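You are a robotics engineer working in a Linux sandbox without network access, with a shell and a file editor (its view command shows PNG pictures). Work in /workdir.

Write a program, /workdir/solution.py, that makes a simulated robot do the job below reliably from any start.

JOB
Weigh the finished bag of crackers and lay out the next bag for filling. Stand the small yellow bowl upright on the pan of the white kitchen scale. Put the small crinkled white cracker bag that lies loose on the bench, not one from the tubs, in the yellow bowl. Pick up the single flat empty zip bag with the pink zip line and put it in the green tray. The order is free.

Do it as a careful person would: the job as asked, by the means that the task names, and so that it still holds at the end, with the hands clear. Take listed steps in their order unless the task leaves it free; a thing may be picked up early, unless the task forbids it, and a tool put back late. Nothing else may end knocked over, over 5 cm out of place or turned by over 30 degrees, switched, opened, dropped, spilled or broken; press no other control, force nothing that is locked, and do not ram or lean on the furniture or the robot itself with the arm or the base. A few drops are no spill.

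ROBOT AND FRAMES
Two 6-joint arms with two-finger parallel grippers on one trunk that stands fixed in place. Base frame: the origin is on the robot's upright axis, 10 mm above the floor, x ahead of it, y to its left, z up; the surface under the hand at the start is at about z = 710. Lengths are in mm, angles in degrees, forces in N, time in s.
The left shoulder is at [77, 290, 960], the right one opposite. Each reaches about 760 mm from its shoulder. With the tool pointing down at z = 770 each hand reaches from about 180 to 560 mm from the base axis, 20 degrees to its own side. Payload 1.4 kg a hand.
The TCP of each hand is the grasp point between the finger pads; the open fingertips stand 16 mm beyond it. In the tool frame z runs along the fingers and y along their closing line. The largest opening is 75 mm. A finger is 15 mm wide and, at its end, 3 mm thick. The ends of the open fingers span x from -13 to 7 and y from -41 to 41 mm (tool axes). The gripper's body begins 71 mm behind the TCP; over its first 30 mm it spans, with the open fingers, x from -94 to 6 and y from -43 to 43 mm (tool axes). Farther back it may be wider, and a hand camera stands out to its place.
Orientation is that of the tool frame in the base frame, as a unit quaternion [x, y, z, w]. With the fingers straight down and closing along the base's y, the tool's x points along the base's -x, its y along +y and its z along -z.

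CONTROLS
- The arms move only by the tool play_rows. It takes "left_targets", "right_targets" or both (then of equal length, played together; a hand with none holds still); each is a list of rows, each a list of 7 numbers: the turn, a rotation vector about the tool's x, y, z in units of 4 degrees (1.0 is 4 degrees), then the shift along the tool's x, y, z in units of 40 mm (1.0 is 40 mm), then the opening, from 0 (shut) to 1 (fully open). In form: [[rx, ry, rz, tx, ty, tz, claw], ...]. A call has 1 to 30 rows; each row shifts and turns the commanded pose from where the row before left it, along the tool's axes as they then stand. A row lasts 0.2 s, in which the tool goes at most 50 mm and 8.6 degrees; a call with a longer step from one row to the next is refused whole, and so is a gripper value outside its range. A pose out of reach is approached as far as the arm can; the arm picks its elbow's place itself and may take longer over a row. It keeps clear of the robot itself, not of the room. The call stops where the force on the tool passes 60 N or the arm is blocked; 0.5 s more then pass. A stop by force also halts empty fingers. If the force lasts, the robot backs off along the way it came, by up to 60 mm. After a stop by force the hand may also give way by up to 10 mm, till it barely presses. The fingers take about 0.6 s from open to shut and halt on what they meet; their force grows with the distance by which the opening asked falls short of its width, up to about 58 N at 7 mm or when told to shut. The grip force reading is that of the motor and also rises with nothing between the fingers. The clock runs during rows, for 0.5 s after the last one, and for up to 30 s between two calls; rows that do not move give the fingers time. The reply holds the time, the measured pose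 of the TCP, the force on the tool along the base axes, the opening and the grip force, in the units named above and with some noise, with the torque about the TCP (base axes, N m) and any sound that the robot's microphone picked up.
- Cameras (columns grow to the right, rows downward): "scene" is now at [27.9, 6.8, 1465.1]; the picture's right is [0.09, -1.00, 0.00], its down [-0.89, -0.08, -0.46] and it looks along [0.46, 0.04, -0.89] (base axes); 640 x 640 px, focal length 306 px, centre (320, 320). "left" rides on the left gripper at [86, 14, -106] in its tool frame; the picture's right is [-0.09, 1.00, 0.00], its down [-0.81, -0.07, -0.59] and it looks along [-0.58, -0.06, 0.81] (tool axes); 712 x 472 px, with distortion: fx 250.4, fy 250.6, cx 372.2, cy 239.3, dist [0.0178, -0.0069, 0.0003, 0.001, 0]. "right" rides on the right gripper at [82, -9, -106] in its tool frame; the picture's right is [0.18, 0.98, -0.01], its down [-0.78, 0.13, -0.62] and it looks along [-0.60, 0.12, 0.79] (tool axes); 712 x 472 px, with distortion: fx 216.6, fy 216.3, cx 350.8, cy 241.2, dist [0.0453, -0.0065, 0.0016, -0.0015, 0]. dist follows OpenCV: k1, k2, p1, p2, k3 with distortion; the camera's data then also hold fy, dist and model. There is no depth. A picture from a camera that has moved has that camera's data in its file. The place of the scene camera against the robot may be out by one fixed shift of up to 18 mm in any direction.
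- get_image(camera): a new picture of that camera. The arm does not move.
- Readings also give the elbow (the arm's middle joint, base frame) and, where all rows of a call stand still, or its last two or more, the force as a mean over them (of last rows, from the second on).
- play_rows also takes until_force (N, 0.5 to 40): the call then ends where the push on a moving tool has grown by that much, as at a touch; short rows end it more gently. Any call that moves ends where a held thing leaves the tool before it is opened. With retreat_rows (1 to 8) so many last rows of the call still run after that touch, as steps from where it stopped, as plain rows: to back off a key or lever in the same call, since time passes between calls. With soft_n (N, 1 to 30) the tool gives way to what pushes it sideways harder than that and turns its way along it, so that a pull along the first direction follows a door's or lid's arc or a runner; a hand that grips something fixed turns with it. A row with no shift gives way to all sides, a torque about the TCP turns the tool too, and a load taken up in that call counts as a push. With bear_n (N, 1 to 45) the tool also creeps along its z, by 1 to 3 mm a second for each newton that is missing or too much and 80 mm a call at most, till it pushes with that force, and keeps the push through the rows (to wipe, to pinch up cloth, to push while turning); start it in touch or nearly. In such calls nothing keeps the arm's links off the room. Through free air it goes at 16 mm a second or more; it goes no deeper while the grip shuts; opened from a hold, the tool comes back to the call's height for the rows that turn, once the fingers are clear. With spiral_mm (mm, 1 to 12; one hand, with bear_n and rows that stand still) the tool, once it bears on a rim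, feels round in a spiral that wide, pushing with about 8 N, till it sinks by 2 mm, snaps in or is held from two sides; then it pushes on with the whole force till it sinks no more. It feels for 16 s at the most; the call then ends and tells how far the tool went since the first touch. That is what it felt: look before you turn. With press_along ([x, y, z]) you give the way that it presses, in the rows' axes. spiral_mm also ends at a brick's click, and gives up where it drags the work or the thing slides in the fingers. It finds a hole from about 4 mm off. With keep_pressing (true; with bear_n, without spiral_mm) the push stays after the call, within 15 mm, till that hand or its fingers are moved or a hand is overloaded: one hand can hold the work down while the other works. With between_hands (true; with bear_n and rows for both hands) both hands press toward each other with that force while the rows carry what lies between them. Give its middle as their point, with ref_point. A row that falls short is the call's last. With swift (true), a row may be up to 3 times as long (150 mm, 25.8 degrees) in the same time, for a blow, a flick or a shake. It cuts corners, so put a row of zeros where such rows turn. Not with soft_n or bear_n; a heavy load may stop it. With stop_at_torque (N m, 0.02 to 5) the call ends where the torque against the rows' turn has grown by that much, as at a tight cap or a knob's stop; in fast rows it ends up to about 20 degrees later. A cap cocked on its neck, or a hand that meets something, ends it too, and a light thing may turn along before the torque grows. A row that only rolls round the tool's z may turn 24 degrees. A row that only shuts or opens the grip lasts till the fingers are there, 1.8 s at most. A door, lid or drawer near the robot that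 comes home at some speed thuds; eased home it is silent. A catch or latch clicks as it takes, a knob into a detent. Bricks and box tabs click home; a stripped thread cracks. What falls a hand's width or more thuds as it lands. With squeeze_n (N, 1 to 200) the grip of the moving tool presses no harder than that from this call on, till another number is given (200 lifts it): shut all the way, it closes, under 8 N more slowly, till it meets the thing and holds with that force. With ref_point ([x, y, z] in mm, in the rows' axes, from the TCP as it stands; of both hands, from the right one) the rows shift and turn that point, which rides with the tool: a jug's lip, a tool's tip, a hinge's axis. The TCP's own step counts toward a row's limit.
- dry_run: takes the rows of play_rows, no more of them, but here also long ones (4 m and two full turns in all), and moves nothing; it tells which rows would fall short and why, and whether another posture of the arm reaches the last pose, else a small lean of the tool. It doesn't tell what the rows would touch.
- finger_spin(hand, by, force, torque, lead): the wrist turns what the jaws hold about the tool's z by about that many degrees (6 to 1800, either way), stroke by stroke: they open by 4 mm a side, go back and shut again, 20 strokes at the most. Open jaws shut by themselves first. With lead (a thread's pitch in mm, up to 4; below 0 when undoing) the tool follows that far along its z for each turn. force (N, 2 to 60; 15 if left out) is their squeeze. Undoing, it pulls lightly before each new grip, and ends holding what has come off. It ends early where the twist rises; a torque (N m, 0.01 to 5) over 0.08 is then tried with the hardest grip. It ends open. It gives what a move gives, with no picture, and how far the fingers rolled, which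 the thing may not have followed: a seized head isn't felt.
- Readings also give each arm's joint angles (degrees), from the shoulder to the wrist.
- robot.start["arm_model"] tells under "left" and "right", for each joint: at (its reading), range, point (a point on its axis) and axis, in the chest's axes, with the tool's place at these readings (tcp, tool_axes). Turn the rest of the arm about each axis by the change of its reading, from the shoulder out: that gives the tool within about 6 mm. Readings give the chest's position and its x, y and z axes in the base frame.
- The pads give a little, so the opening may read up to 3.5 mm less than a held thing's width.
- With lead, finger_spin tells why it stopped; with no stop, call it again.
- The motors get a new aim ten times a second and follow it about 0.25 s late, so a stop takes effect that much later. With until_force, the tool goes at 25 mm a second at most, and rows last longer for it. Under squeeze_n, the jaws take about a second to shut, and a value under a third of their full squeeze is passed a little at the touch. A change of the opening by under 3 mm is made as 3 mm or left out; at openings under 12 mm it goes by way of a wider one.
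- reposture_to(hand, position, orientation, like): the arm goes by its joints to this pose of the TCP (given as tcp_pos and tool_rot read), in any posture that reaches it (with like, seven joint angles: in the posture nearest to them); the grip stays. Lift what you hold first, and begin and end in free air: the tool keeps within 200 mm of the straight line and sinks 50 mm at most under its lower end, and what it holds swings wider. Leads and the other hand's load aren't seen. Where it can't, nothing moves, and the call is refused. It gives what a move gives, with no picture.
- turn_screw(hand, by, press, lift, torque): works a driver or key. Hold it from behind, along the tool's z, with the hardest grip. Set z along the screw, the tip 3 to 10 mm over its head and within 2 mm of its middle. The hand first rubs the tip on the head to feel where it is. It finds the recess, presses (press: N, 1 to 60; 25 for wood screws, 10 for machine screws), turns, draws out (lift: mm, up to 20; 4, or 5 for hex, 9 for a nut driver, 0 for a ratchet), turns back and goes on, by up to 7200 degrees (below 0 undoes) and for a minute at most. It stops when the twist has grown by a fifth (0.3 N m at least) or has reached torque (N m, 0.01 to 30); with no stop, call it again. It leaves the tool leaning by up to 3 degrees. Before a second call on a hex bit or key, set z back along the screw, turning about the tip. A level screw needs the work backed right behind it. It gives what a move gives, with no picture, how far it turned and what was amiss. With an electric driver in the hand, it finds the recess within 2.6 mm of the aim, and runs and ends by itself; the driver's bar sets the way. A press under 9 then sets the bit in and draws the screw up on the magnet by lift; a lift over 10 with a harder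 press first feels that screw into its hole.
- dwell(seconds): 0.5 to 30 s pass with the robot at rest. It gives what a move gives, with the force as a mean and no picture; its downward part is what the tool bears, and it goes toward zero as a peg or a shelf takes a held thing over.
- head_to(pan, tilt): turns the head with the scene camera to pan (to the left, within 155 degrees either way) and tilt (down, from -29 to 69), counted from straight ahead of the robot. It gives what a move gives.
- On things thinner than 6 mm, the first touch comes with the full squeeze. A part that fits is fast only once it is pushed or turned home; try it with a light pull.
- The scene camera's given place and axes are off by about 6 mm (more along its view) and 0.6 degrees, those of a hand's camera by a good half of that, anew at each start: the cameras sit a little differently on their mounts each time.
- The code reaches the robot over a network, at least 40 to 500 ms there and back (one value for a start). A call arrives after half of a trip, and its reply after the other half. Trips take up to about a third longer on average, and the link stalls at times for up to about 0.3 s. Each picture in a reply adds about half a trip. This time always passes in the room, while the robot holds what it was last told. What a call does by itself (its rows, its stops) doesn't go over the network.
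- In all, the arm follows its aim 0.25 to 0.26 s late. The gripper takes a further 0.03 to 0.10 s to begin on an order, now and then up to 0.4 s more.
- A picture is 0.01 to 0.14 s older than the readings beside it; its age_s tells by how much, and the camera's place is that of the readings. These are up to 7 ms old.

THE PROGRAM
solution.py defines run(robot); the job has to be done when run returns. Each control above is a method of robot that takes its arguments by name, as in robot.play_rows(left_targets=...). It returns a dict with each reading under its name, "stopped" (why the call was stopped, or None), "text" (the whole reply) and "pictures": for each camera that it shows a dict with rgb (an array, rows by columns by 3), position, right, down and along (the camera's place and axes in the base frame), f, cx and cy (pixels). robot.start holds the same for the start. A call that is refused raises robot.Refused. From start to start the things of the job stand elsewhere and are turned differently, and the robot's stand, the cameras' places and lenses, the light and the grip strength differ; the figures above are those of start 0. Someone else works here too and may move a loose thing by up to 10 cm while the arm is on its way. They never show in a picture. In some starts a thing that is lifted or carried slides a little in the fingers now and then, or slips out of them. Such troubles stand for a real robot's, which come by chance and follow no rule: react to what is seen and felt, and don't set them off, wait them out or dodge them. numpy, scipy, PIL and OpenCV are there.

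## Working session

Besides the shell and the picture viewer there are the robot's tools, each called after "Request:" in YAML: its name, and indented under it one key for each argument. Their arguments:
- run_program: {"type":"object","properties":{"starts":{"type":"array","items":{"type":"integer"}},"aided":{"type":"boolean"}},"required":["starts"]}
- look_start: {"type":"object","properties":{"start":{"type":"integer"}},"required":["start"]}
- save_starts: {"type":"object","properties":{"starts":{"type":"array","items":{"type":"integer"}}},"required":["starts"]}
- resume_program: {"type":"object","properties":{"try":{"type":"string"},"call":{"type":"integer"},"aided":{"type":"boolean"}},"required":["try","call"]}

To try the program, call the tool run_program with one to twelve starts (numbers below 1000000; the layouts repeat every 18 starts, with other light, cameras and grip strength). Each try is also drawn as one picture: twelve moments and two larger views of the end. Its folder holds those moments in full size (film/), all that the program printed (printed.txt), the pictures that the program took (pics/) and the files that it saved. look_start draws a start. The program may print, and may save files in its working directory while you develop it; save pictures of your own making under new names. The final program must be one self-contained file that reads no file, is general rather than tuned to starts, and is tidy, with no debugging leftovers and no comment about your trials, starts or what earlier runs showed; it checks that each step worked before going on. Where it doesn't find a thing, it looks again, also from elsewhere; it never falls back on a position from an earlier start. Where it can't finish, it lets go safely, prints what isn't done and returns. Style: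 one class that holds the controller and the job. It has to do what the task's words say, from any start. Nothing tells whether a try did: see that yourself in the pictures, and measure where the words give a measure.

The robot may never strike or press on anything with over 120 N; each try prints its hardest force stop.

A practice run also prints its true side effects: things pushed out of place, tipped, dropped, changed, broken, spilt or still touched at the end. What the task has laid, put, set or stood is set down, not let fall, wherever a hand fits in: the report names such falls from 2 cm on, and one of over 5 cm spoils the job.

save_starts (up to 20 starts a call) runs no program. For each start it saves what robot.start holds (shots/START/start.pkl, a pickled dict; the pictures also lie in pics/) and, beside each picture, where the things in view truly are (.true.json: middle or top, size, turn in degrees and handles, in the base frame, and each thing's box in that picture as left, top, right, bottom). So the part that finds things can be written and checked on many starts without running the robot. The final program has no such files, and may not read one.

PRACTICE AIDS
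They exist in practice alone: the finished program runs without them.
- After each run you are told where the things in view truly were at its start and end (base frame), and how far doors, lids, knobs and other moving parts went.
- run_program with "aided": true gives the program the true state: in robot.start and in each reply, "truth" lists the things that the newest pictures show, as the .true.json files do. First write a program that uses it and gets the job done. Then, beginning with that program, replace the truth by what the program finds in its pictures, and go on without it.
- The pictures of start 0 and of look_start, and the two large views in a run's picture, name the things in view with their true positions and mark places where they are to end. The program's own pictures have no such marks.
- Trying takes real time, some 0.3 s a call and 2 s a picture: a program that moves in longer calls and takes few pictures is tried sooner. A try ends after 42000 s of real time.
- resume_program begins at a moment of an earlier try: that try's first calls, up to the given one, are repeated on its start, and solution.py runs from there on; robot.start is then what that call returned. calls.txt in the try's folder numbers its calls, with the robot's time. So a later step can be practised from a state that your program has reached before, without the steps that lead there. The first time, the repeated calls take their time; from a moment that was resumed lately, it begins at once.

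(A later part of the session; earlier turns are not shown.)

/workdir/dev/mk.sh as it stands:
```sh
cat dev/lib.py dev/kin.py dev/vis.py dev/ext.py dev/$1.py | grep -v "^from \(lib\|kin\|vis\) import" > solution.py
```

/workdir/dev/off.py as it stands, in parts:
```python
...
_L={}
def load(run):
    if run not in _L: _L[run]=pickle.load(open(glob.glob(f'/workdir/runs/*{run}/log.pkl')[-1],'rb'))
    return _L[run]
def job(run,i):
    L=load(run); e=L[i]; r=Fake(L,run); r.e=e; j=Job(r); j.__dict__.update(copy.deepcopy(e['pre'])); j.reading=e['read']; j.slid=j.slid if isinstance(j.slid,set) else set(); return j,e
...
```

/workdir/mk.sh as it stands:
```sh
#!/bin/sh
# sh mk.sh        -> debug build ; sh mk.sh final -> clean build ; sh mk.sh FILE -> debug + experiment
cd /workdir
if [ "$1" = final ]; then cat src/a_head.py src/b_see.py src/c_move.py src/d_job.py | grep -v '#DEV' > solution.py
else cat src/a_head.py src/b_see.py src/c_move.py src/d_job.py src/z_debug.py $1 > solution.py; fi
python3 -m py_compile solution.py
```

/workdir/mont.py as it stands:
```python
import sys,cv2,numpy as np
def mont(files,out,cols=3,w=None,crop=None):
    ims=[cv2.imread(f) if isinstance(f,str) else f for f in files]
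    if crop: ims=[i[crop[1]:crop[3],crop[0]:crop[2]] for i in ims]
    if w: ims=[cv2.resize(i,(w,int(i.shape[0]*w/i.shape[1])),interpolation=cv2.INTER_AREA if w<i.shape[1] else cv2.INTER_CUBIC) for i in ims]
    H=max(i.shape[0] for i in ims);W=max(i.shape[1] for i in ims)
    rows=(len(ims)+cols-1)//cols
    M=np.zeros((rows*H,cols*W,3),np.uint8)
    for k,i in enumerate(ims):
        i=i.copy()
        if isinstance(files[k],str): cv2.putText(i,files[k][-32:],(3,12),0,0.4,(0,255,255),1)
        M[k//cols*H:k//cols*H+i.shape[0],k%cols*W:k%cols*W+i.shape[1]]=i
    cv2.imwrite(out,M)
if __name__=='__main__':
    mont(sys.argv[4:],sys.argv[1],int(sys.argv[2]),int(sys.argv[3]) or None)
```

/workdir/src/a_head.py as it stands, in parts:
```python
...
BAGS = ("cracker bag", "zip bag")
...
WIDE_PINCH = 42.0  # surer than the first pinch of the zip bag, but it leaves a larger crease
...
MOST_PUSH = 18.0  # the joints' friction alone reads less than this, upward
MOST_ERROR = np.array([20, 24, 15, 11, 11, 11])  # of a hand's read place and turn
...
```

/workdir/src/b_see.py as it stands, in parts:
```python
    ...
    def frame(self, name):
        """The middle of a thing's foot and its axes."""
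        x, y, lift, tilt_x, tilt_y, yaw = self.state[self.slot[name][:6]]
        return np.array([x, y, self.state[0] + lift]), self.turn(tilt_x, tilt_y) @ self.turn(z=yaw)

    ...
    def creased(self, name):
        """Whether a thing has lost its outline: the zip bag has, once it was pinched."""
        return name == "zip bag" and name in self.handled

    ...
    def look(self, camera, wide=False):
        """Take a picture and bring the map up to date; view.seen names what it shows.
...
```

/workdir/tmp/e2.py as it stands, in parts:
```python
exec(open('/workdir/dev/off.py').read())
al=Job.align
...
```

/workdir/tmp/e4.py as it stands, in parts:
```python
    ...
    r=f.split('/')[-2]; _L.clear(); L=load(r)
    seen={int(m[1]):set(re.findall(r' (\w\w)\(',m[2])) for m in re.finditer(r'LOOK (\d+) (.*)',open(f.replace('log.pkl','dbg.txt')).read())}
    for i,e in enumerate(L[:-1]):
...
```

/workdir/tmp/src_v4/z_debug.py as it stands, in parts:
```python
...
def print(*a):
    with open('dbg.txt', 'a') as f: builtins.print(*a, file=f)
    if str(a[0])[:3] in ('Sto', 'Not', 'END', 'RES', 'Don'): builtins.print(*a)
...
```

```bash
cd /workdir && for d in runs/05[01]_*; do echo $d; grep -E "LOOK|press|PLAN|Stop|Not" $d/dbg.txt | sed -E 's/ (bo|tu|sc|tr|cr)\([^)]*\)//g' | grep -v '\]$' | cut -c1-130; done
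```

```text
runs/050_start2027
171 LOOK 0 right z719 e[-3.5 -7.3 -0.8  1.   0.2 -0.8] zi(463,-51,83)
  press 7 0 [-8. 20.  4.] [ 7.6  6.8 -5.7] z 17.2 [-8. 22.  2.] [-4.2, -2.7, 8.7] g 0.0
182 LOOK 1 right z719 e[-3.5 -7.3 -0.8  1.   0.2 -0.8] zi(464,-62,83)
190 LOOK 2 right z719 e[-3.5 -7.3 -0.8  1.   0.2 -0.8] zi(458,-67,83)
  press 8 0 [-7. 20.  2.] [12.8  7.5 -5.8] z 16.6 [-7. 22. -0.] [-1.7, 0.3, 12.2] g 1.7
246 LOOK 9 scene z719 e[1.4 6.2 2.7 0.2 0.3 0.2] zi(579,-217,100 h4 t0,0)
runs/051_start2023
140 LOOK 0 right z720 e[-3.3 -2.6  4.7  1.6 -1.3 -0.5] zi(506,-112,75)
  press 7 0 [-13.  28.  -3.] [ 9.2  1.3 -6.5] z 15.0 [-13.  30.  -4.] [-3.7, -1.4, 9.4] g 0.0
151 LOOK 1 right z720 e[-3.3 -2.6  4.7  1.6 -1.3 -0.5] zi(514,-91,75)
158 LOOK 2 right z720 e[-3.4 -2.4  3.6  1.5  0.6 -0.4] zi(508,-103,75)
  press 8 0 [-14.  28.  -2.] [13.4  1.7 -8.5] z 13.5 [-14.  31.  -2.] [-3.6, -2.5, 11.3] g 0.0
170 LOOK 3 right z720 e[-3.4 -2.4  3.6  1.5  0.6 -0.4] zi(514,-78,75)
177 LOOK 4 right z720 e[-3.4 -2.4  3.6  1.5  0.6 -0.4] zi(512,-85,75)
  press 10 0 [-15.  28.  -0.] [15.3  1.8 -9.2] z 13.7 [-15.  31.  -1.] [-3.7, -1.7, 12.0] g 0.8
246 LOOK 13 scene z720 e[ 9.6  3.5 -9.8 -0.3  0.6  0.1] zi(505,-78,60)
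PLAN bowl left cost 1.1 off [-60.5   0.   36. ] ypr [19.  0. 30.] loc [90.  0. 30.] {'cr': 25, 'sc': 48, 'bo': -16} 1.5s
252 LOOK 14 left z718 e[ 0.3 -4.9  2.3  5.2  3.5 -0.2] zi(491,-63,60)
256 LOOK 15 left z719 e[-0.7 -0.1  1.1  4.7  3.8  0.3] zi(489,-63,60)
266 LOOK 16 scene z719 e[  9.5   6.7 -10.5  -0.3   0.7   0.1] zi(506,-75,60)
276 LOOK 18 scene z719 e[  9.3   6.8 -10.6  -0.3   0.6   0.1] zi(506,-75,60)
276 LOOK 19 left z719 e[-0.7 -0.1  1.2  4.7  3.8  0.3] zi(487,-66,60)
284 LOOK 20 scene z719 e[  9.2   6.8 -10.8  -0.3   0.6   0.1] zi(506,-75,60)
284 LOOK 21 left z719 e[-0.5 -4.6 -1.1  2.6  3.5  0.3] zi(525,-60,60)
298 LOOK 22 scene z719 e[  8.5   6.  -11.2  -0.3   0.6   0.2] zi(506,-75,60)
PLAN zip bag right cost 6.8 off [-12.5   2.7  17.5] ypr [-0. 28. -0.] loc [-60.  28.  -0.] {'be': 38, 'tu': 49} 2.9s
307 LOOK 23 right z719 e[-1.7  0.7  7.   1.4 -1.  -0.6] zi(510,-75,60)
314 LOOK 24 right z719 e[-0.3  0.1  6.9  1.2 -0.9 -1.3] zi(516,-77,60)
  press 7 0 [-0. 28. -0.] [12.2  1.7 -2.1] z 18.6 [-1. 31. -0.] [-2.4, -1.5, 10.2] g 1.3
386 LOOK 35 scene z719 e[  6.5   6.3 -13.1  -0.3   0.4   0.3] zi(629,-370,40 h4 t0,0)
```

```bash
cd /workdir && sh mk.sh
cat > tmp/e3.py <<'E'
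exec(open('/workdir/dev/off.py').read())
import re,os
cv2.setNumThreads(1)
part=int(sys.argv[1]); fs=sorted(sum([glob.glob(f'/workdir/runs/{p}*/log.pkl') for p in sys.argv[2:]],[]))[part::2]
n=0;P=[]
for f in fs:
    r=f.split('/')[-2]
    if re.search('034_start20(23|27|30)',r) or not os.path.isdir(f'/workdir/runs/{r}/pics'): continue
    _L.clear(); L=load(r)
    seen={int(m[1]):set(re.findall(r' (\w\w)\(',m[2])) for m in re.finditer(r'LOOK (\d+) (.*)',open(f.replace('log.pkl','dbg.txt')).read())}
    for i,e in enumerate(L):
        c=e['cam']
        if c=='scene' and not e['wide']: continue
        j,e=job(r,i); v=j.look(c,e['wide']); s=j.slot[c]; d=j.state[s]-L[min(i+1,len(L)-1)]['pre']['state'][s]; S={x[:2] for x in v.seen}; n+=1
        tgt=j.tried[-1].name[:2] if j.tried and not j.load else '-'
        for b in v.bags:
            for nm in BAGS:
                if nm in v.seen and np.linalg.norm(b.xy-j.frame(nm)[0][:2])<35: P.append((r,i,c,nm,tgt,bool(e['wide']),nm in j.handled,float(b.score),float(b.pink)))
        if np.linalg.norm(d[:3])>4 or np.linalg.norm(d[3:])>1.3 or (S!=seen[i] and (e['wide'] or tgt in S^seen[i])): print(r[4:],i,c,tgt,d,'+',*(S-seen[i]),'-',*(seen[i]-S),flush=True)
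pickle.dump(P,open(f'/workdir/tmp/P{part}.pkl','wb'))
print('done',n)
E
(python3 tmp/e3.py 0 028 029 033 034 > tmp/e3_0.txt 2>&1 & python3 tmp/e3.py 1 028 029 033 034 > tmp/e3_1.txt 2>&1; wait); cat tmp/e3_?.txt | cut -c1-120 | head -70
```

```text
Still running in the background as job /tmp/bash_jobs.1000/f51f352c3962 (pid 10743).
```

```bash
cd /workdir && cat tmp/e3_?.txt | cut -c1-120 | head -70; python3 - <<'E'
import pickle
P=sum([pickle.load(open(f'/workdir/tmp/P{k}.pkl','rb')) for k in(0,1)],[])
for sc in(True,False):
    print('cr pink',[(round(p[8],3),p[0][4:],p[1],p[4],p[6]) for p in sorted((p for p in P if (p[2]=='scene')==sc and p[3][0]=='c'),key=lambda p:-p[8])[:5]])
    print('zi pink',[(round(p[8],3),p[0][4:],p[1],p[4],p[6]) for p in sorted((p for p in P if (p[2]=='scene')==sc and p[3][0]=='z' and p[5]),key=lambda p:p[8])[:6]])
    for n in 'cz': print(n,'score',[(round(p[7],2),round(p[8],3),p[0][4:],p[1]) for p in sorted((p for p in P if (p[2]=='scene')==sc and p[3][0]==n and (p[5] or p[4][0]==n)),key=lambda p:p[7])[:6]])
E
```

```text
start36 0 scene - [-7.1  0.3  0.4  0.   0.2  0. ] + -
start36 27 left cr [ 2.3 -2.1  0.7  0.4  0.2 -1.6] + sc -
start110 17 left - [-0.2 -1.6 -2.6  1.2 -0.6  0.1] + - zi
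start118 8 left - [ 0.2 -0.5 -0.4  1.4  0.3 -0.2] + - zi
start122 0 scene - [-6.8  0.3  0.2  0.   0.1  0. ] + -
start124 0 scene - [-4.7 -0.3  0.2 -0.   0.1  0. ] + -
start2018 0 scene - [-7.5  0.5  0.2  0.   0.2 -0. ] + -
start2019 10 left - [ 1.9  3.  -3.1  1.5  0.9  0. ] + -
start2019 19 right - [-0.5  0.5 -0.1 -0.6 -1.8  0.5] + -
start2019 30 left - [ 1.4 -3.6  1.4 -0.4  1.3 -0.1] + -
start2025 8 right - [ 2.1 -0.5 -1.1 -0.9 -0.6  1.2] + -
start2025 19 left - [ 1.3  0.1 -0.8 -1.3  0.5 -0.6] + zi -
start2025 28 right - [-1.4 -0.2 -0.8 -0.8  0.2  1.3] + -
start2029 0 scene - [-4.1 -0.2  0.3 -0.   0.1  0. ] + -
start2029 32 right - [ 0.  -4.1 -1.6 -1.5  1.3  0.3] + -
done 420
start37 45 right zi [ 0.3 -0.3 -4.8  1.6 -0.1 -0.1] + -
start37 46 right zi [ 0.1  2.7  4.9  0.2 -2.2  0.1] + -
start47 6 left - [-1.  -2.9  2.7  0.7  0.7  0.6] + -
start47 31 left - [-1.2  2.7  7.8 -2.7  0.1 -0.5] + zi -
start111 15 left - [ 2.6  3.6  1.1  1.  -0.6  0.5] + -
start113 0 scene - [-6.3 -1.1  0.2 -0.   0.1 -0. ] + -
start119 0 scene - [-3.9 -1.3  0.2 -0.   0.1 -0. ] + -
start121 0 scene - [-5.1  0.5  0.2  0.   0.1  0. ] + -
start123 17 left - [ 1.4 -4.   0.2 -0.9 -0.2 -0.5] + -
start125 22 right zi [-1.1 -4.1 -0.2  1.9 -0.6  1.3] + -
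start2017 0 scene - [-4.2  0.5  0.3  0.   0.1  0. ] + -
start2019 1 left cr [ 3.6  6.5 -4.8  3.8  3.3  0.1] + cr -
start2019 14 left bo [ -5.4 -12.3  18.   -2.2   0.1   0.3] + zi bo cr -
start2019 16 left bo [ -5.5 -12.1  18.2  -2.1   0.1   0.3] + zi bo cr -
start2019 27 left bo [ -5.8 -11.8  17.9  -1.5   0.6   1.1] + bo -
start2019 29 left bo [ -6.7 -14.1  15.2  -1.5   1.2   1.2] + bo -
start2019 43 left bo [ -6.2 -12.2  18.7  -1.1   0.5   1.3] + bo -
start2019 45 left bo [-6.4 -7.6 17.8 -1.2 -0.3  1.3] + bo -
start2019 47 left bo [ -6.8 -14.5  15.3  -1.4   1.2   1.2] + bo -
start2019 49 left bo [ -6.2 -12.2  19.   -0.9   0.4   1.3] + bo -
start2021 0 scene - [-6.8 -1.7  0.2 -0.1  0.1 -0. ] + -
start2022 6 left - [-2.1  4.8  4.3  0.3  0.1 -0.6] + -
start2022 8 left - [ 2.  -1.1 -0.1  0.9 -1.2 -2. ] + -
start2022 21 left - [-0.3 -0.4 -2.4  1.4 -0.6 -2. ] + -
start2022 30 right - [-0.8 -1.  -1.4 -1.   0.9 -0.2] + -
start2028 8 right - [ 0.8 -0.7 -2.1 -1.3 -0.1  0.1] + -
start2037 15 left - [ 1.6  1.  -2.1  1.9  0.6  0.4] + -
start2037 26 left - [ 1.2 -3.7 -0.3 -0.3  1.5 -0.1] + -
start2037 27 scene bo [-0.  0.  0. -0. -0. -0.] + cr -
start2037 29 left bo [ 0.6  0.2 -0.2  0.5  1.6  0.1] + -
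start2037 34 right zi [ 1.6  2.6  0.2 -2.5  3.1 -0. ] + - cr
start2037 42 right - [-1.4 -2.2 -0.9 -0.4 -0.6  1.1] + -
done 485
cr pink [(0.011, 'start110', 34, 'zi', True), (0.01, 'start122', 29, 'zi', True), (0.01, 'start112', 21, 'bo', True), (0.01, 'start123', 25, 'zi', True), (0.01, 'start2016', 29, 'zi', True)]
zi pink [(0.003, 'start2037', 43, 'zi', True), (0.007, 'start115', 34, 'zi', True), (0.013, 'start2028', 23, 'zi', False), (0.014, 'start115', 21, 'zi', False), (0.016, 'start2029', 0, '-', False), (0.017, 'start109', 28, 'zi', True)]
c score [(0.14, 0.007, 'start110', 25), (0.14, 0.01, 'start2016', 29), (0.15, 0.002, 'start114', 29), (0.15, 0.004, 'start2021', 30), (0.15, 0.005, 'start2021', 21), (0.15, 0.011, 'start110', 34)]
z score [(0.43, 0.04, 'start120', 20), (0.43, 0.037, 'start120', 0), (0.44, 0.043, 'start120', 11), (0.48, 0.04, 'start2028', 0), (0.49, 0.026, 'start2028', 20), (0.49, 0.021, 'start2028', 9)]
cr pink [(0.012, 'start2019', 2, 'cr', False), (0.011, 'start37', 9, 'cr', True), (0.011, 'start2024', 11, 'bo', True), (0.011, 'start115', 2, 'cr', False), (0.01, 'start2019', 3, 'cr', False)]
zi pink [(0.046, 'start2037', 29, 'bo', False), (0.07, 'start110', 21, 'bo', False), (0.07, 'start2037', 28, 'bo', False), (0.093, 'start110', 22, 'bo', False)]
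c score [(0.49, 0.007, 'start47', 11), (0.57, 0.005, 'start2037', 29), (0.59, 0.008, 'start47', 9), (0.61, 0.01, 'start47', 10), (0.63, 0.008, 'start110', 22), (0.64, 0.003, 'start37', 10)]
z score [(0.24, 0.112, 'start120', 22), (0.26, 0.113, 'start120', 21), (0.32, 0.073, 'start2028', 22), (0.41, 0.054, 'start2028', 21), (0.48, 0.127, 'start2037', 34), (0.5, 0.002, 'start112', 23)]
```

Request:
run_program:
  starts: [7002,7003,7004,7005,7006,7007,7008,7009,7010,7011,7012,7013]

```text
start 7002: the program ran to its end; ended at 191 s after 117 calls; force stops 0; side effects: none; picture: runs/052_start7002/film.png
truly, at the start (base frame, mm): small yellow bowl middle [313.0, 155.0, 734.0], turned 42.0 degrees; kitchen scale pan top [439.0, 282.0, 728.0], turned 49.0 degrees; fresh cracker bag middle [383.0, -12.0, 720.0], turned -104.0 degrees; weighing bowl top [313.0, 155.0, 714.0], turned 42.0 degrees; empty zip bag middle [473.0, -99.0, 711.0], its own corners [[437.0, -142.0, 711.0], [499.0, -150.0, 711.0], [509.0, -58.0, 711.0], [448.0, -51.0, 711.0]], 100% lying open; green tray top [599.0, -285.0, 714.0], turned 136.0 degrees; mixed cracker bag middle [560.0, 160.0, 876.0], turned -121.0 degrees; mixed cracker bag middle [550.0, 84.0, 863.0], turned -85.0 degrees; mixed cracker bag middle [588.0, 31.0, 890.0], turned 16.0 degrees; mixed cracker bag middle [585.0, 101.0, 908.0], turned 110.0 degrees; mixed cracker bag middle [598.0, 12.0, 851.0], turned 154.0 degrees; mixed cracker bag middle [606.0, 125.0, 898.0], turned -135.0 degrees; hanging edge of the table cloth middle [446.0, -247.0, 653.0], its own corners [[289.0, -95.0, 491.0], [612.0, -410.0, 665.0], [613.0, -410.0, 690.0], [280.0, -83.0, 690.0]], 37% lying open; mixed cracker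 bag middle [559.0, 142.0, 811.0], turned -128.0 degrees; mixed cracker bag middle [557.0, 71.0, 813.0], turned -68.0 degrees; mixed cracker bag middle [606.0, 166.0, 850.0], turned -123.0 degrees
truly, at the end (base frame, mm): small yellow bowl middle [441.0, 281.0, 752.0], turned 64.0 degrees; kitchen scale pan top [439.0, 282.0, 728.0], turned 49.0 degrees; fresh cracker bag middle [443.0, 280.0, 747.0]; weighing bowl top [441.0, 281.0, 732.0], turned 64.0 degrees; empty zip bag middle [561.0, -251.0, 718.0], its own corners [[527.0, -287.0, 714.0], [589.0, -294.0, 715.0], [589.0, -216.0, 716.0], [539.0, -220.0, 731.0]], 81% lying open; green tray top [599.0, -285.0, 714.0], turned 136.0 degrees; kitchen scale middle [452.0, 270.0, 719.0], turned 49.0 degrees; mixed cracker bag middle [560.0, 160.0, 876.0], turned -121.0 degrees; kitchen scale tare button middle [553.0, 255.0, 729.0], slid to -0.0 (shut 0.0, open 2.0)
truly, parts that move: kitchen scale tare button slides from 0 (shut) to 2 (open) mm: -0 at the start, -0 to -0 on the way, -0 at the end
END time 191.1 calls 117

start 7003: the program ran to its end; ended at 220 s after 139 calls; force stops 0; side effects: none; picture: runs/052_start7003/film.png
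truly, at the start (base frame, mm): small yellow bowl middle [333.0, 134.0, 745.0], turned -81.0 degrees; kitchen scale pan top [484.0, 245.0, 739.0], turned 38.0 degrees; fresh cracker bag middle [426.0, -34.0, 731.0], turned 12.0 degrees; weighing bowl top [333.0, 134.0, 725.0], turned -81.0 degrees; empty zip bag middle [471.0, -140.0, 722.0], its own corners [[431.0, -180.0, 722.0], [491.0, -193.0, 722.0], [510.0, -103.0, 722.0], [450.0, -90.0, 722.0]], 100% lying open; green tray top [583.0, -327.0, 725.0], turned -49.0 degrees; mixed cracker bag middle [576.0, 110.0, 887.0], turned -125.0 degrees; mixed cracker bag middle [561.0, 35.0, 874.0], turned -89.0 degrees; mixed cracker bag middle [597.0, 50.0, 919.0], turned 106.0 degrees; mixed cracker bag middle [595.0, -21.0, 902.0], turned 12.0 degrees; mixed cracker bag middle [574.0, 93.0, 822.0], turned -132.0 degrees; mixed cracker bag middle [620.0, 72.0, 910.0], turned -139.0 degrees; mixed cracker bag middle [568.0, 22.0, 824.0], turned -72.0 degrees; mixed cracker bag middle [604.0, -40.0, 862.0], turned 149.0 degrees; kitchen scale middle [495.0, 231.0, 730.0], turned 38.0 degrees; mixed cracker bag middle [622.0, 113.0, 861.0], turned -127.0 degrees
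truly, at the end (base frame, mm): small yellow bowl middle [482.0, 246.0, 763.0], turned -42.0 degrees; kitchen scale pan top [484.0, 245.0, 739.0], turned 38.0 degrees; fresh cracker bag middle [479.0, 247.0, 757.0]; weighing bowl top [482.0, 246.0, 743.0], turned -42.0 degrees; empty zip bag middle [579.0, -332.0, 730.0], its own corners [[532.0, -343.0, 726.0], [581.0, -381.0, 726.0], [622.0, -316.0, 726.0], [577.0, -291.0, 748.0]], 79% lying open; green tray top [583.0, -327.0, 725.0], turned -49.0 degrees; kitchen scale middle [495.0, 231.0, 730.0], turned 38.0 degrees; hanging edge of the table cloth middle [435.0, -287.0, 664.0], its own corners [[289.0, -125.0, 502.0], [588.0, -462.0, 676.0], [589.0, -462.0, 702.0], [280.0, -113.0, 702.0]], 37% lying open; green tray middle [583.0, -327.0, 744.0], turned -49.0 degrees
truly, parts that move: kitchen scale tare button slides from 0 (shut) to 2 (open) mm: -0 at the start, -0 to -0 on the way, -0 at the end
END time 219.4 calls 139

start 7004: the program ran to its end; ended at 216 s after 130 calls; force stops 0; side effects: none; picture: runs/052_start7004/film.png
truly, at the start (base frame, mm): small yellow bowl middle [310.0, 29.0, 744.0], turned 163.0 degrees; kitchen scale pan top [525.0, 189.0, 738.0], turned 38.0 degrees; fresh cracker bag middle [472.0, -84.0, 730.0], turned -138.0 degrees; weighing bowl top [310.0, 29.0, 724.0], turned 163.0 degrees; empty zip bag middle [506.0, -187.0, 720.0], its own corners [[466.0, -228.0, 721.0], [527.0, -239.0, 720.0], [544.0, -149.0, 720.0], [484.0, -138.0, 720.0]], 100% lying open; green tray top [621.0, -372.0, 724.0], turned -48.0 degrees; mixed cracker bag middle [607.0, 65.0, 885.0], turned -124.0 degrees; mixed cracker bag middle [593.0, -10.0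, 873.0], turned -88.0 degrees; mixed cracker bag middle [628.0, -65.0, 900.0], turned 13.0 degrees; mixed cracker bag middle [605.0, 47.0, 820.0], turned -131.0 degrees; mixed cracker bag middle [637.0, -84.0, 860.0], turned 150.0 degrees; kitchen scale middle [536.0, 175.0, 729.0], turned 38.0 degrees; mixed cracker bag middle [629.0, 5.0, 917.0], turned 107.0 degrees; mixed cracker bag middle [652.0, 28.0, 908.0], turned -138.0 degrees; hanging edge of the table cloth middle [472.0, -335.0, 662.0], its own corners [[323.0, -175.0, 500.0], [628.0, -507.0, 674.0], [629.0, -507.0, 700.0], [315.0, -163.0, 700.0]], 37% lying open; mixed cracker bag middle [669.0, 96.0, 908.0], turned -157.0 degrees
truly, at the end (base frame, mm): small yellow bowl middle [527.0, 191.0, 762.0], turned -160.0 degrees; kitchen scale pan top [525.0, 189.0, 738.0], turned 38.0 degrees; fresh cracker bag middle [528.0, 191.0, 756.0]; weighing bowl top [527.0, 191.0, 742.0], turned -160.0 degrees; empty zip bag middle [581.0, -337.0, 727.0], its own corners [[541.0, -357.0, 725.0], [593.0, -385.0, 727.0], [619.0, -307.0, 724.0], [559.0, -297.0, 730.0]], 85% lying open; green tray top [621.0, -372.0, 724.0], turned -48.0 degrees; hanging edge of the table cloth middle [472.0, -335.0, 662.0], its own corners [[323.0, -175.0, 500.0], [628.0, -507.0, 674.0], [629.0, -507.0, 700.0], [315.0, -163.0, 700.0]], 37% lying open
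truly, parts that move: kitchen scale tare button slides from 0 (shut) to 2 (open) mm: -0 at the start, -0 to -0 on the way, -0 at the end
END time 216.0 calls 130

start 7005: the program ran to its end; ended at 310 s after 169 calls; force stops 0; side effects: none; picture: runs/052_start7005/film.png
truly, at the start (base frame, mm): small yellow bowl middle [220.0, 85.0, 752.0], turned -30.0 degrees; kitchen scale pan top [496.0, 254.0, 746.0], turned 47.0 degrees; fresh cracker bag middle [424.0, -23.0, 738.0], turned 15.0 degrees; weighing bowl top [220.0, 85.0, 732.0], turned -30.0 degrees; empty zip bag middle [488.0, -121.0, 729.0], its own corners [[451.0, -164.0, 729.0], [512.0, -172.0, 728.0], [525.0, -81.0, 729.0], [464.0, -73.0, 729.0]], 100% lying open; green tray top [609.0, -290.0, 732.0], turned 130.0 degrees; mixed cracker bag middle [567.0, 60.0, 881.0], turned -85.0 degrees; mixed cracker bag middle [579.0, 136.0, 894.0], turned -122.0 degrees; mixed cracker bag middle [603.0, 77.0, 926.0], turned 109.0 degrees; mixed cracker bag middle [577.0, 118.0, 829.0], turned -129.0 degrees; mixed cracker bag middle [605.0, 6.0, 908.0], turned 15.0 degrees; mixed cracker bag middle [625.0, 101.0, 916.0], turned -136.0 degrees; kitchen scale middle [510.0, 241.0, 737.0], turned 47.0 degrees; mixed cracker bag middle [633.0, 67.0, 877.0], turned -157.0 degrees; mixed cracker bag middle [635.0, 98.0, 897.0], turned 107.0 degrees; mixed cracker bag middle [640.0, 169.0, 917.0], turned -155.0 degrees
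truly, at the end (base frame, mm): small yellow bowl middle [497.0, 253.0, 770.0], turned 28.0 degrees; kitchen scale pan top [496.0, 254.0, 746.0], turned 47.0 degrees; fresh cracker bag middle [490.0, 249.0, 765.0]; weighing bowl top [497.0, 253.0, 750.0], turned 28.0 degrees; empty zip bag middle [576.0, -254.0, 736.0], its own corners [[539.0, -273.0, 733.0], [583.0, -299.0, 742.0], [618.0, -232.0, 737.0], [560.0, -209.0, 734.0]], 77% lying open; green tray top [609.0, -290.0, 732.0], turned 130.0 degrees; kitchen scale middle [510.0, 241.0, 737.0], turned 47.0 degrees; hanging edge of the table cloth middle [459.0, -269.0, 671.0], its own corners [[304.0, -115.0, 509.0], [622.0, -435.0, 683.0], [623.0, -435.0, 708.0], [296.0, -103.0, 708.0]], 37% lying open
truly, parts that move: kitchen scale tare button slides from 0 (shut) to 2 (open) mm: -0 at the start, -0 to -0 on the way, -0 at the end
Stopped a step: there is no clear way to the bowl
END time 309.4 calls 169

start 7006: the program ran to its end; ended at 263 s after 137 calls; force stops 0; side effects: none; picture: runs/052_start7006/film.png
truly, at the start (base frame, mm): small yellow bowl middle [320.0, 150.0, 751.0], turned 133.0 degrees; kitchen scale pan top [542.0, 313.0, 745.0], turned 33.0 degrees; fresh cracker bag middle [439.0, 14.0, 737.0], turned -25.0 degrees; weighing bowl top [320.0, 150.0, 731.0], turned 133.0 degrees; empty zip bag middle [560.0, -63.0, 728.0], its own corners [[527.0, -109.0, 728.0], [588.0, -112.0, 727.0], [593.0, -20.0, 727.0], [531.0, -17.0, 727.0]], 100% lying open; green tray top [700.0, -219.0, 731.0], turned 146.0 degrees; mixed cracker bag middle [623.0, 124.0, 880.0], turned -80.0 degrees; mixed cracker bag middle [628.0, 200.0, 892.0], turned -117.0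 degrees; mixed cracker bag middle [657.0, 144.0, 924.0], turned 114.0 degrees; mixed cracker bag middle [628.0, 183.0, 828.0], turned -124.0 degrees; mixed cracker bag middle [665.0, 74.0, 907.0], turned 20.0 degrees; mixed cracker bag middle [677.0, 169.0, 915.0], turned -131.0 degrees; kitchen scale middle [552.0, 298.0, 736.0], turned 33.0 degrees; mixed cracker bag middle [676.0, 56.0, 867.0], turned 158.0 degrees; mixed cracker bag middle [702.0, 120.0, 914.0], turned -37.0 degrees; mixed cracker bag middle [686.0, 239.0, 915.0], turned -150.0 degrees
truly, at the end (base frame, mm): small yellow bowl middle [540.0, 312.0, 769.0], turned -167.0 degrees; kitchen scale pan top [542.0, 313.0, 745.0], turned 33.0 degrees; fresh cracker bag middle [543.0, 309.0, 763.0]; weighing bowl top [540.0, 312.0, 749.0], turned -167.0 degrees; empty zip bag middle [626.0, -160.0, 735.0], its own corners [[586.0, -188.0, 731.0], [645.0, -202.0, 735.0], [667.0, -138.0, 731.0], [610.0, -115.0, 733.0]], 84% lying open; green tray top [700.0, -219.0, 731.0], turned 145.0 degrees; kitchen scale middle [552.0, 298.0, 736.0], turned 33.0 degrees
truly, parts that move: kitchen scale tare button slides from 0 (shut) to 2 (open) mm: -0 at the start, -0 to -0 on the way, -0 at the end
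END time 262.5 calls 137

start 7007: the program ran to its end; ended at 258 s after 146 calls; force stops 0; side effects: none; picture: runs/052_start7007/film.png
truly, at the start (base frame, mm): small yellow bowl middle [348.0, 199.0, 751.0], turned -146.0 degrees; kitchen scale pan top [537.0, 271.0, 745.0], turned 45.0 degrees; fresh cracker bag middle [406.0, -12.0, 737.0], turned -91.0 degrees; weighing bowl top [348.0, 199.0, 731.0], turned -146.0 degrees; empty zip bag middle [509.0, -95.0, 728.0], its own corners [[468.0, -135.0, 728.0], [528.0, -148.0, 728.0], [548.0, -59.0, 728.0], [488.0, -45.0, 728.0]], 100% lying open; green tray top [619.0, -284.0, 731.0], turned -49.0 degrees; mixed cracker bag middle [616.0, 153.0, 893.0], turned -125.0 degrees; mixed cracker bag middle [600.0, 79.0, 880.0], turned -89.0 degrees; kitchen scale middle [550.0, 258.0, 736.0], turned 45.0 degrees; mixed cracker bag middle [614.0, 136.0, 828.0], turned -132.0 degrees; mixed cracker bag middle [637.0, 93.0, 925.0], turned 105.0 degrees; mixed cracker bag middle [660.0, 115.0, 916.0], turned -139.0 degrees; mixed cracker bag middle [607.0, 65.0, 830.0], turned -73.0 degrees; mixed cracker bag middle [663.0, 156.0, 867.0], turned -128.0 degrees; mixed cracker bag middle [634.0, 23.0, 908.0], turned 11.0 degrees; mixed cracker bag middle [680.0, 183.0, 916.0], turned -159.0 degrees
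truly, at the end (base frame, mm): small yellow bowl middle [539.0, 270.0, 769.0], turned -130.0 degrees; kitchen scale pan top [537.0, 271.0, 745.0], turned 45.0 degrees; fresh cracker bag middle [538.0, 269.0, 762.0]; weighing bowl top [539.0, 270.0, 749.0], turned -130.0 degrees; empty zip bag middle [581.0, -245.0, 736.0], its own corners [[559.0, -282.0, 734.0], [616.0, -270.0, 735.0], [606.0, -212.0, 732.0], [545.0, -218.0, 733.0]], 72% lying open; green tray top [619.0, -284.0, 731.0], turned -49.0 degrees; kitchen scale middle [550.0, 258.0, 736.0], turned 45.0 degrees
truly, parts that move: kitchen scale tare button slides from 0 (shut) to 2 (open) mm: -0 at the start, -0 to -0 on the way, -0 at the end
END time 257.8 calls 146

start 7008: the program ran to its end; ended at 238 s after 148 calls; force stops 0; side effects: none; picture: runs/052_start7008/film.png
truly, at the start (base frame, mm): small yellow bowl middle [278.0, 51.0, 737.0], turned -119.0 degrees; kitchen scale pan top [460.0, 280.0, 731.0], turned 38.0 degrees; fresh cracker bag middle [375.0, -69.0, 723.0], turned 18.0 degrees; weighing bowl top [278.0, 51.0, 717.0], turned -119.0 degrees; empty zip bag middle [497.0, -134.0, 713.0], its own corners [[462.0, -179.0, 714.0], [524.0, -184.0, 714.0], [531.0, -92.0, 713.0], [469.0, -88.0, 713.0]], 100% lying open; green tray top [679.0, -330.0, 717.0], turned 148.0 degrees; mixed cracker bag middle [574.0, 127.0, 878.0], turned -119.0 degrees; mixed cracker bag middle [566.0, 51.0, 866.0], turned -82.0 degrees; mixed cracker bag middle [601.0, 70.0, 910.0], turned 112.0 degrees; mixed cracker bag middle [622.0, 95.0, 901.0], turned -133.0 degrees; mixed cracker bag middle [573.0, 110.0, 813.0], turned -126.0 degrees; mixed cracker bag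 middle [633.0, 164.0, 901.0], turned -152.0 degrees; mixed cracker bag middle [619.0, 135.0, 853.0], turned -121.0 degrees; mixed cracker bag middle [607.0, -1.0, 893.0], turned 18.0 degrees; mixed cracker bag middle [575.0, 38.0, 815.0], turned -66.0 degrees; kitchen scale middle [471.0, 265.0, 722.0], turned 38.0 degrees
truly, at the end (base frame, mm): small yellow bowl middle [475.0, 248.0, 755.0], turned -73.0 degrees; kitchen scale pan top [460.0, 280.0, 731.0], turned 38.0 degrees; fresh cracker bag middle [475.0, 247.0, 748.0]; weighing bowl top [475.0, 248.0, 735.0], turned -73.0 degrees; empty zip bag middle [594.0, -269.0, 721.0], its own corners [[561.0, -304.0, 719.0], [621.0, -309.0, 719.0], [623.0, -234.0, 717.0], [564.0, -236.0, 726.0]], 83% lying open; green tray top [679.0, -330.0, 717.0], turned 148.0 degrees; kitchen scale middle [471.0, 265.0, 722.0], turned 38.0 degrees; hanging edge of the table cloth middle [475.0, -283.0, 655.0], its own corners [[313.0, -137.0, 493.0], [647.0, -441.0, 667.0], [648.0, -440.0, 693.0], [303.0, -126.0, 693.0]], 37% lying open
truly, parts that move: kitchen scale tare button slides from 0 (shut) to 2 (open) mm: -0 at the start, -0 to -0 on the way, -0 at the end
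END time 237.5 calls 148

start 7009: the program ran to its end; ended at 216 s after 137 calls; force stops 0; side effects: none; picture: runs/052_start7009/film.png
truly, at the start (base frame, mm): small yellow bowl middle [379.0, 104.0, 742.0], turned -88.0 degrees; kitchen scale pan top [551.0, 192.0, 736.0], turned 28.0 degrees; fresh cracker bag middle [500.0, -50.0, 728.0], turned 65.0 degrees; weighing bowl top [379.0, 104.0, 722.0], turned -88.0 degrees; empty zip bag middle [531.0, -181.0, 719.0], its own corners [[489.0, -220.0, 719.0], [549.0, -235.0, 719.0], [572.0, -146.0, 719.0], [512.0, -131.0, 719.0]], 100% lying open; green tray top [635.0, -373.0, 722.0], turned -51.0 degrees; hanging edge of the table cloth middle [488.0, -327.0, 661.0], its own corners [[349.0, -158.0, 499.0], [633.0, -509.0, 673.0], [634.0, -508.0, 699.0], [342.0, -145.0, 699.0]], 37% lying open; mixed cracker bag middle [661.0, -68.0, 899.0], turned 9.0 degrees; kitchen scale middle [560.0, 176.0, 727.0], turned 28.0 degrees; mixed cracker bag middle [668.0, -87.0, 859.0], turned 147.0 degrees; mixed cracker bag middle [629.0, -10.0, 871.0], turned -91.0 degrees; mixed cracker bag middle [647.0, 63.0, 884.0], turned -127.0 degrees; mixed cracker bag middle [635.0, -24.0, 821.0], turned -75.0 degrees; mixed cracker bag middle [645.0, 46.0, 819.0], turned -134.0 degrees; mixed cracker bag middle [666.0, 3.0, 916.0], turned 103.0 degrees; mixed cracker bag middle [650.0, -56.0, 767.0], turned -54.0 degrees
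truly, at the end (base frame, mm): small yellow bowl middle [555.0, 197.0, 760.0], turned -35.0 degrees; kitchen scale pan top [551.0, 192.0, 736.0], turned 28.0 degrees; fresh cracker bag middle [551.0, 195.0, 753.0]; weighing bowl top [555.0, 197.0, 740.0], turned -35.0 degrees; empty zip bag middle [602.0, -335.0, 726.0], its own corners [[567.0, -370.0, 724.0], [627.0, -377.0, 726.0], [636.0, -303.0, 723.0], [574.0, -297.0, 726.0]], 88% lying open; green tray top [635.0, -373.0, 722.0], turned -51.0 degrees; hanging edge of the table cloth middle [488.0, -327.0, 661.0], its own corners [[349.0, -158.0, 499.0], [633.0, -509.0, 673.0], [634.0, -508.0, 699.0], [342.0, -145.0, 699.0]], 37% lying open
truly, parts that move: kitchen scale tare button slides from 0 (shut) to 2 (open) mm: -0 at the start, -0 to -0 on the way, -0 at the end
END time 215.6 calls 137

start 7010: the program ran to its end; ended at 222 s after 130 calls; force stops 0; side effects: none; picture: runs/052_start7010/film.png
truly, at the start (base frame, mm): small yellow bowl middle [308.0, 131.0, 743.0], turned 148.0 degrees; kitchen scale pan top [549.0, 262.0, 737.0], turned 48.0 degrees; fresh cracker bag middle [388.0, -46.0, 729.0], turned 118.0 degrees; weighing bowl top [308.0, 131.0, 723.0], turned 148.0 degrees; empty zip bag middle [528.0, -129.0, 720.0], its own corners [[487.0, -168.0, 720.0], [547.0, -182.0, 720.0], [568.0, -93.0, 719.0], [508.0, -79.0, 719.0]], 100% lying open; green tray top [635.0, -319.0, 723.0], turned -50.0 degrees; mixed cracker bag middle [641.0, 118.0, 885.0], turned -127.0 degrees; mixed cracker bag middle [623.0, 44.0, 872.0], turned -90.0 degrees; mixed cracker bag middle [660.0, 57.0, 917.0], turned 104.0 degrees; mixed cracker bag middle [638.0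, 101.0, 820.0], turned -133.0 degrees; mixed cracker bag middle [656.0, -13.0, 899.0], turned 10.0 degrees; mixed cracker bag middle [684.0, 79.0, 907.0], turned -141.0 degrees; kitchen scale middle [562.0, 250.0, 728.0], turned 48.0 degrees; hanging edge of the table cloth middle [487.0, -275.0, 661.0], its own corners [[346.0, -108.0, 500.0], [636.0, -455.0, 673.0], [636.0, -454.0, 699.0], [338.0, -96.0, 699.0]], 37% lying open; mixed cracker bag middle [664.0, -33.0, 859.0], turned 148.0 degrees; mixed cracker bag middle [689.0, 45.0, 867.0], turned -162.0 degrees
truly, at the end (base frame, mm): small yellow bowl middle [552.0, 264.0, 761.0], turned 179.0 degrees; kitchen scale pan top [549.0, 262.0, 737.0], turned 48.0 degrees; fresh cracker bag middle [551.0, 261.0, 755.0]; weighing bowl top [552.0, 264.0, 741.0], turned 179.0 degrees; empty zip bag middle [573.0, -246.0, 726.0], its own corners [[540.0, -283.0, 725.0], [601.0, -287.0, 724.0], [608.0, -215.0, 724.0], [546.0, -208.0, 723.0]], 89% lying open; green tray top [635.0, -319.0, 723.0], turned -50.0 degrees; kitchen scale middle [562.0, 250.0, 728.0], turned 48.0 degrees
truly, parts that move: kitchen scale tare button slides from 0 (shut) to 2 (open) mm: -0 at the start, -0 to -0 on the way, -0 at the end
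END time 221.7 calls 130

start 7011: the program ran to its end; ended at 210 s after 129 calls; force stops 0; side effects: none; picture: runs/052_start7011/film.png
truly, at the start (base frame, mm): small yellow bowl middle [311.0, 49.0, 741.0], turned 39.0 degrees; kitchen scale pan top [541.0, 233.0, 735.0], turned 34.0 degrees; fresh cracker bag middle [414.0, -70.0, 727.0], turned 169.0 degrees; weighing bowl top [311.0, 49.0, 721.0], turned 39.0 degrees; empty zip bag middle [522.0, -141.0, 718.0], its own corners [[482.0, -182.0, 718.0], [543.0, -194.0, 718.0], [561.0, -103.0, 718.0], [500.0, -91.0, 718.0]], 100% lying open; green tray top [661.0, -330.0, 721.0], turned -36.0 degrees; hanging edge of the table cloth middle [483.0, -286.0, 660.0], its own corners [[338.0, -123.0, 498.0], [636.0, -462.0, 672.0], [636.0, -462.0, 697.0], [330.0, -110.0, 697.0]], 37% lying open; mixed cracker bag middle [628.0, 110.0, 883.0], turned -125.0 degrees; mixed cracker bag middle [612.0, 35.0, 870.0], turned -89.0 degrees; kitchen scale middle [551.0, 219.0, 726.0], turned 34.0 degrees; mixed cracker bag middle [646.0, -21.0, 897.0], turned 12.0 degrees; mixed cracker bag middle [626.0, 93.0, 818.0], turned -132.0 degrees; mixed cracker bag middle [654.0, -40.0, 858.0], turned 149.0 degrees; mixed cracker bag middle [648.0, 50.0, 915.0], turned 105.0 degrees; mixed cracker bag middle [672.0, 72.0, 905.0], turned -139.0 degrees; mixed cracker bag middle [680.0, 141.0, 848.0], turned -172.0 degrees
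truly, at the end (base frame, mm): small yellow bowl middle [542.0, 234.0, 759.0], turned 98.0 degrees; kitchen scale pan top [541.0, 233.0, 735.0], turned 34.0 degrees; fresh cracker bag middle [544.0, 229.0, 753.0]; weighing bowl top [542.0, 234.0, 739.0], turned 98.0 degrees; empty zip bag middle [620.0, -298.0, 724.0], its own corners [[595.0, -342.0, 723.0], [657.0, -335.0, 722.0], [642.0, -256.0, 722.0], [585.0, -270.0, 722.0]], 89% lying open; green tray top [661.0, -330.0, 721.0], turned -36.0 degrees; hanging edge of the table cloth middle [483.0, -286.0, 660.0], its own corners [[338.0, -123.0, 498.0], [636.0, -462.0, 672.0], [636.0, -462.0, 697.0], [330.0, -110.0, 697.0]], 37% lying open
truly, parts that move: kitchen scale tare button slides from 0 (shut) to 2 (open) mm: -0 at the start, -0 to -0 on the way, -0 at the end
END time 210.2 calls 129

start 7012: the program ran to its end; ended at 179 s after 112 calls; force stops 0; side effects: none; picture: runs/052_start7012/film.png
truly, at the start (base frame, mm): small yellow bowl middle [295.0, 88.0, 747.0], turned -117.0 degrees; kitchen scale pan top [491.0, 217.0, 741.0], turned 28.0 degrees; fresh cracker bag middle [356.0, -87.0, 733.0], turned 53.0 degrees; weighing bowl top [295.0, 88.0, 727.0], turned -117.0 degrees; empty zip bag middle [475.0, -150.0, 723.0], its own corners [[436.0, -191.0, 724.0], [497.0, -203.0, 724.0], [514.0, -112.0, 723.0], [453.0, -101.0, 723.0]], 100% lying open; green tray top [620.0, -367.0, 727.0], turned 142.0 degrees; mixed cracker bag middle [579.0, 102.0, 888.0], turned -125.0 degrees; mixed cracker bag middle [564.0, 27.0, 876.0], turned -88.0 degrees; mixed cracker bag middle [600.0, 42.0, 920.0], turned 106.0 degrees; mixed cracker bag middle [576.0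, 84.0, 823.0], turned -131.0 degrees; kitchen scale middle [499.0, 201.0, 732.0], turned 28.0 degrees; mixed cracker bag middle [623.0, 64.0, 911.0], turned -139.0 degrees; mixed cracker bag middle [598.0, -29.0, 903.0], turned 12.0 degrees; mixed cracker bag middle [630.0, 30.0, 871.0], turned -160.0 degrees; mixed cracker bag middle [633.0, 61.0, 892.0], turned 104.0 degrees; mixed cracker bag middle [631.0, 134.0, 854.0], turned -171.0 degrees
truly, at the end (base frame, mm): small yellow bowl middle [493.0, 217.0, 765.0], turned -88.0 degrees; kitchen scale pan top [491.0, 217.0, 741.0], turned 28.0 degrees; fresh cracker bag middle [491.0, 219.0, 758.0]; weighing bowl top [493.0, 217.0, 745.0], turned -88.0 degrees; empty zip bag middle [581.0, -331.0, 730.0], its own corners [[547.0, -364.0, 728.0], [607.0, -371.0, 727.0], [612.0, -298.0, 727.0], [553.0, -297.0, 738.0]], 81% lying open; green tray top [620.0, -367.0, 727.0], turned 142.0 degrees; hanging edge of the table cloth middle [438.0, -296.0, 665.0], its own corners [[292.0, -134.0, 503.0], [593.0, -471.0, 677.0], [593.0, -470.0, 703.0], [283.0, -122.0, 703.0]], 37% lying open; kitchen scale middle [499.0, 201.0, 732.0], turned 28.0 degrees
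truly, parts that move: kitchen scale tare button slides from 0 (shut) to 2 (open) mm: -0 at the start, -0 to -0 on the way, -0 at the end
END time 178.6 calls 112

start 7013: the program ran to its end; ended at 245 s after 136 calls; force stops 0; side effects: none; picture: runs/052_start7013/film.png
truly, at the start (base frame, mm): small yellow bowl middle [313.0, 162.0, 742.0], turned 155.0 degrees; kitchen scale pan top [472.0, 290.0, 737.0], turned 56.0 degrees; fresh cracker bag middle [432.0, -1.0, 728.0], turned 55.0 degrees; weighing bowl top [313.0, 162.0, 723.0], turned 155.0 degrees; empty zip bag middle [521.0, -95.0, 719.0], its own corners [[486.0, -140.0, 719.0], [547.0, -145.0, 719.0], [556.0, -54.0, 719.0], [494.0, -49.0, 719.0]], 100% lying open; green tray top [655.0, -267.0, 723.0], turned -42.0 degrees; mixed cracker bag middle [595.0, 166.0, 884.0], turned -118.0 degrees; mixed cracker bag middle [589.0, 90.0, 871.0], turned -82.0 degrees; mixed cracker bag middle [595.0, 148.0, 819.0], turned -125.0 degrees; kitchen scale middle [487.0, 280.0, 728.0], turned 56.0 degrees; mixed cracker bag middle [623.0, 109.0, 916.0], turned 113.0 degrees; mixed cracker bag middle [597.0, 77.0, 821.0], turned -65.0 degrees; mixed cracker bag middle [643.0, 134.0, 907.0], turned -132.0 degrees; mixed cracker bag middle [630.0, 38.0, 899.0], turned 19.0 degrees; hanging edge of the table cloth middle [503.0, -246.0, 661.0], its own corners [[338.0, -103.0, 499.0], [677.0, -401.0, 673.0], [677.0, -400.0, 699.0], [328.0, -91.0, 699.0]], 37% lying open; mixed cracker bag middle [653.0, 203.0, 907.0], turned -151.0 degrees
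truly, at the end (base frame, mm): small yellow bowl middle [471.0, 288.0, 760.0], turned -166.0 degrees; kitchen scale pan top [472.0, 290.0, 737.0], turned 56.0 degrees; fresh cracker bag middle [470.0, 290.0, 754.0]; weighing bowl top [471.0, 288.0, 741.0], turned -166.0 degrees; empty zip bag middle [584.0, -202.0, 728.0], its own corners [[550.0, -235.0, 723.0], [610.0, -243.0, 726.0], [616.0, -170.0, 723.0], [559.0, -165.0, 738.0]], 79% lying open; green tray top [655.0, -267.0, 723.0], turned -42.0 degrees; kitchen scale middle [487.0, 280.0, 728.0], turned 56.0 degrees; kitchen scale tare button middle [589.0, 278.0, 738.0], slid to -0.0 (shut 0.0, open 2.0)
truly, parts that move: kitchen scale tare button slides from 0 (shut) to 2 (open) mm: -0 at the start, -0 to -0 on the way, -0 at the end
END time 244.2 calls 136
```

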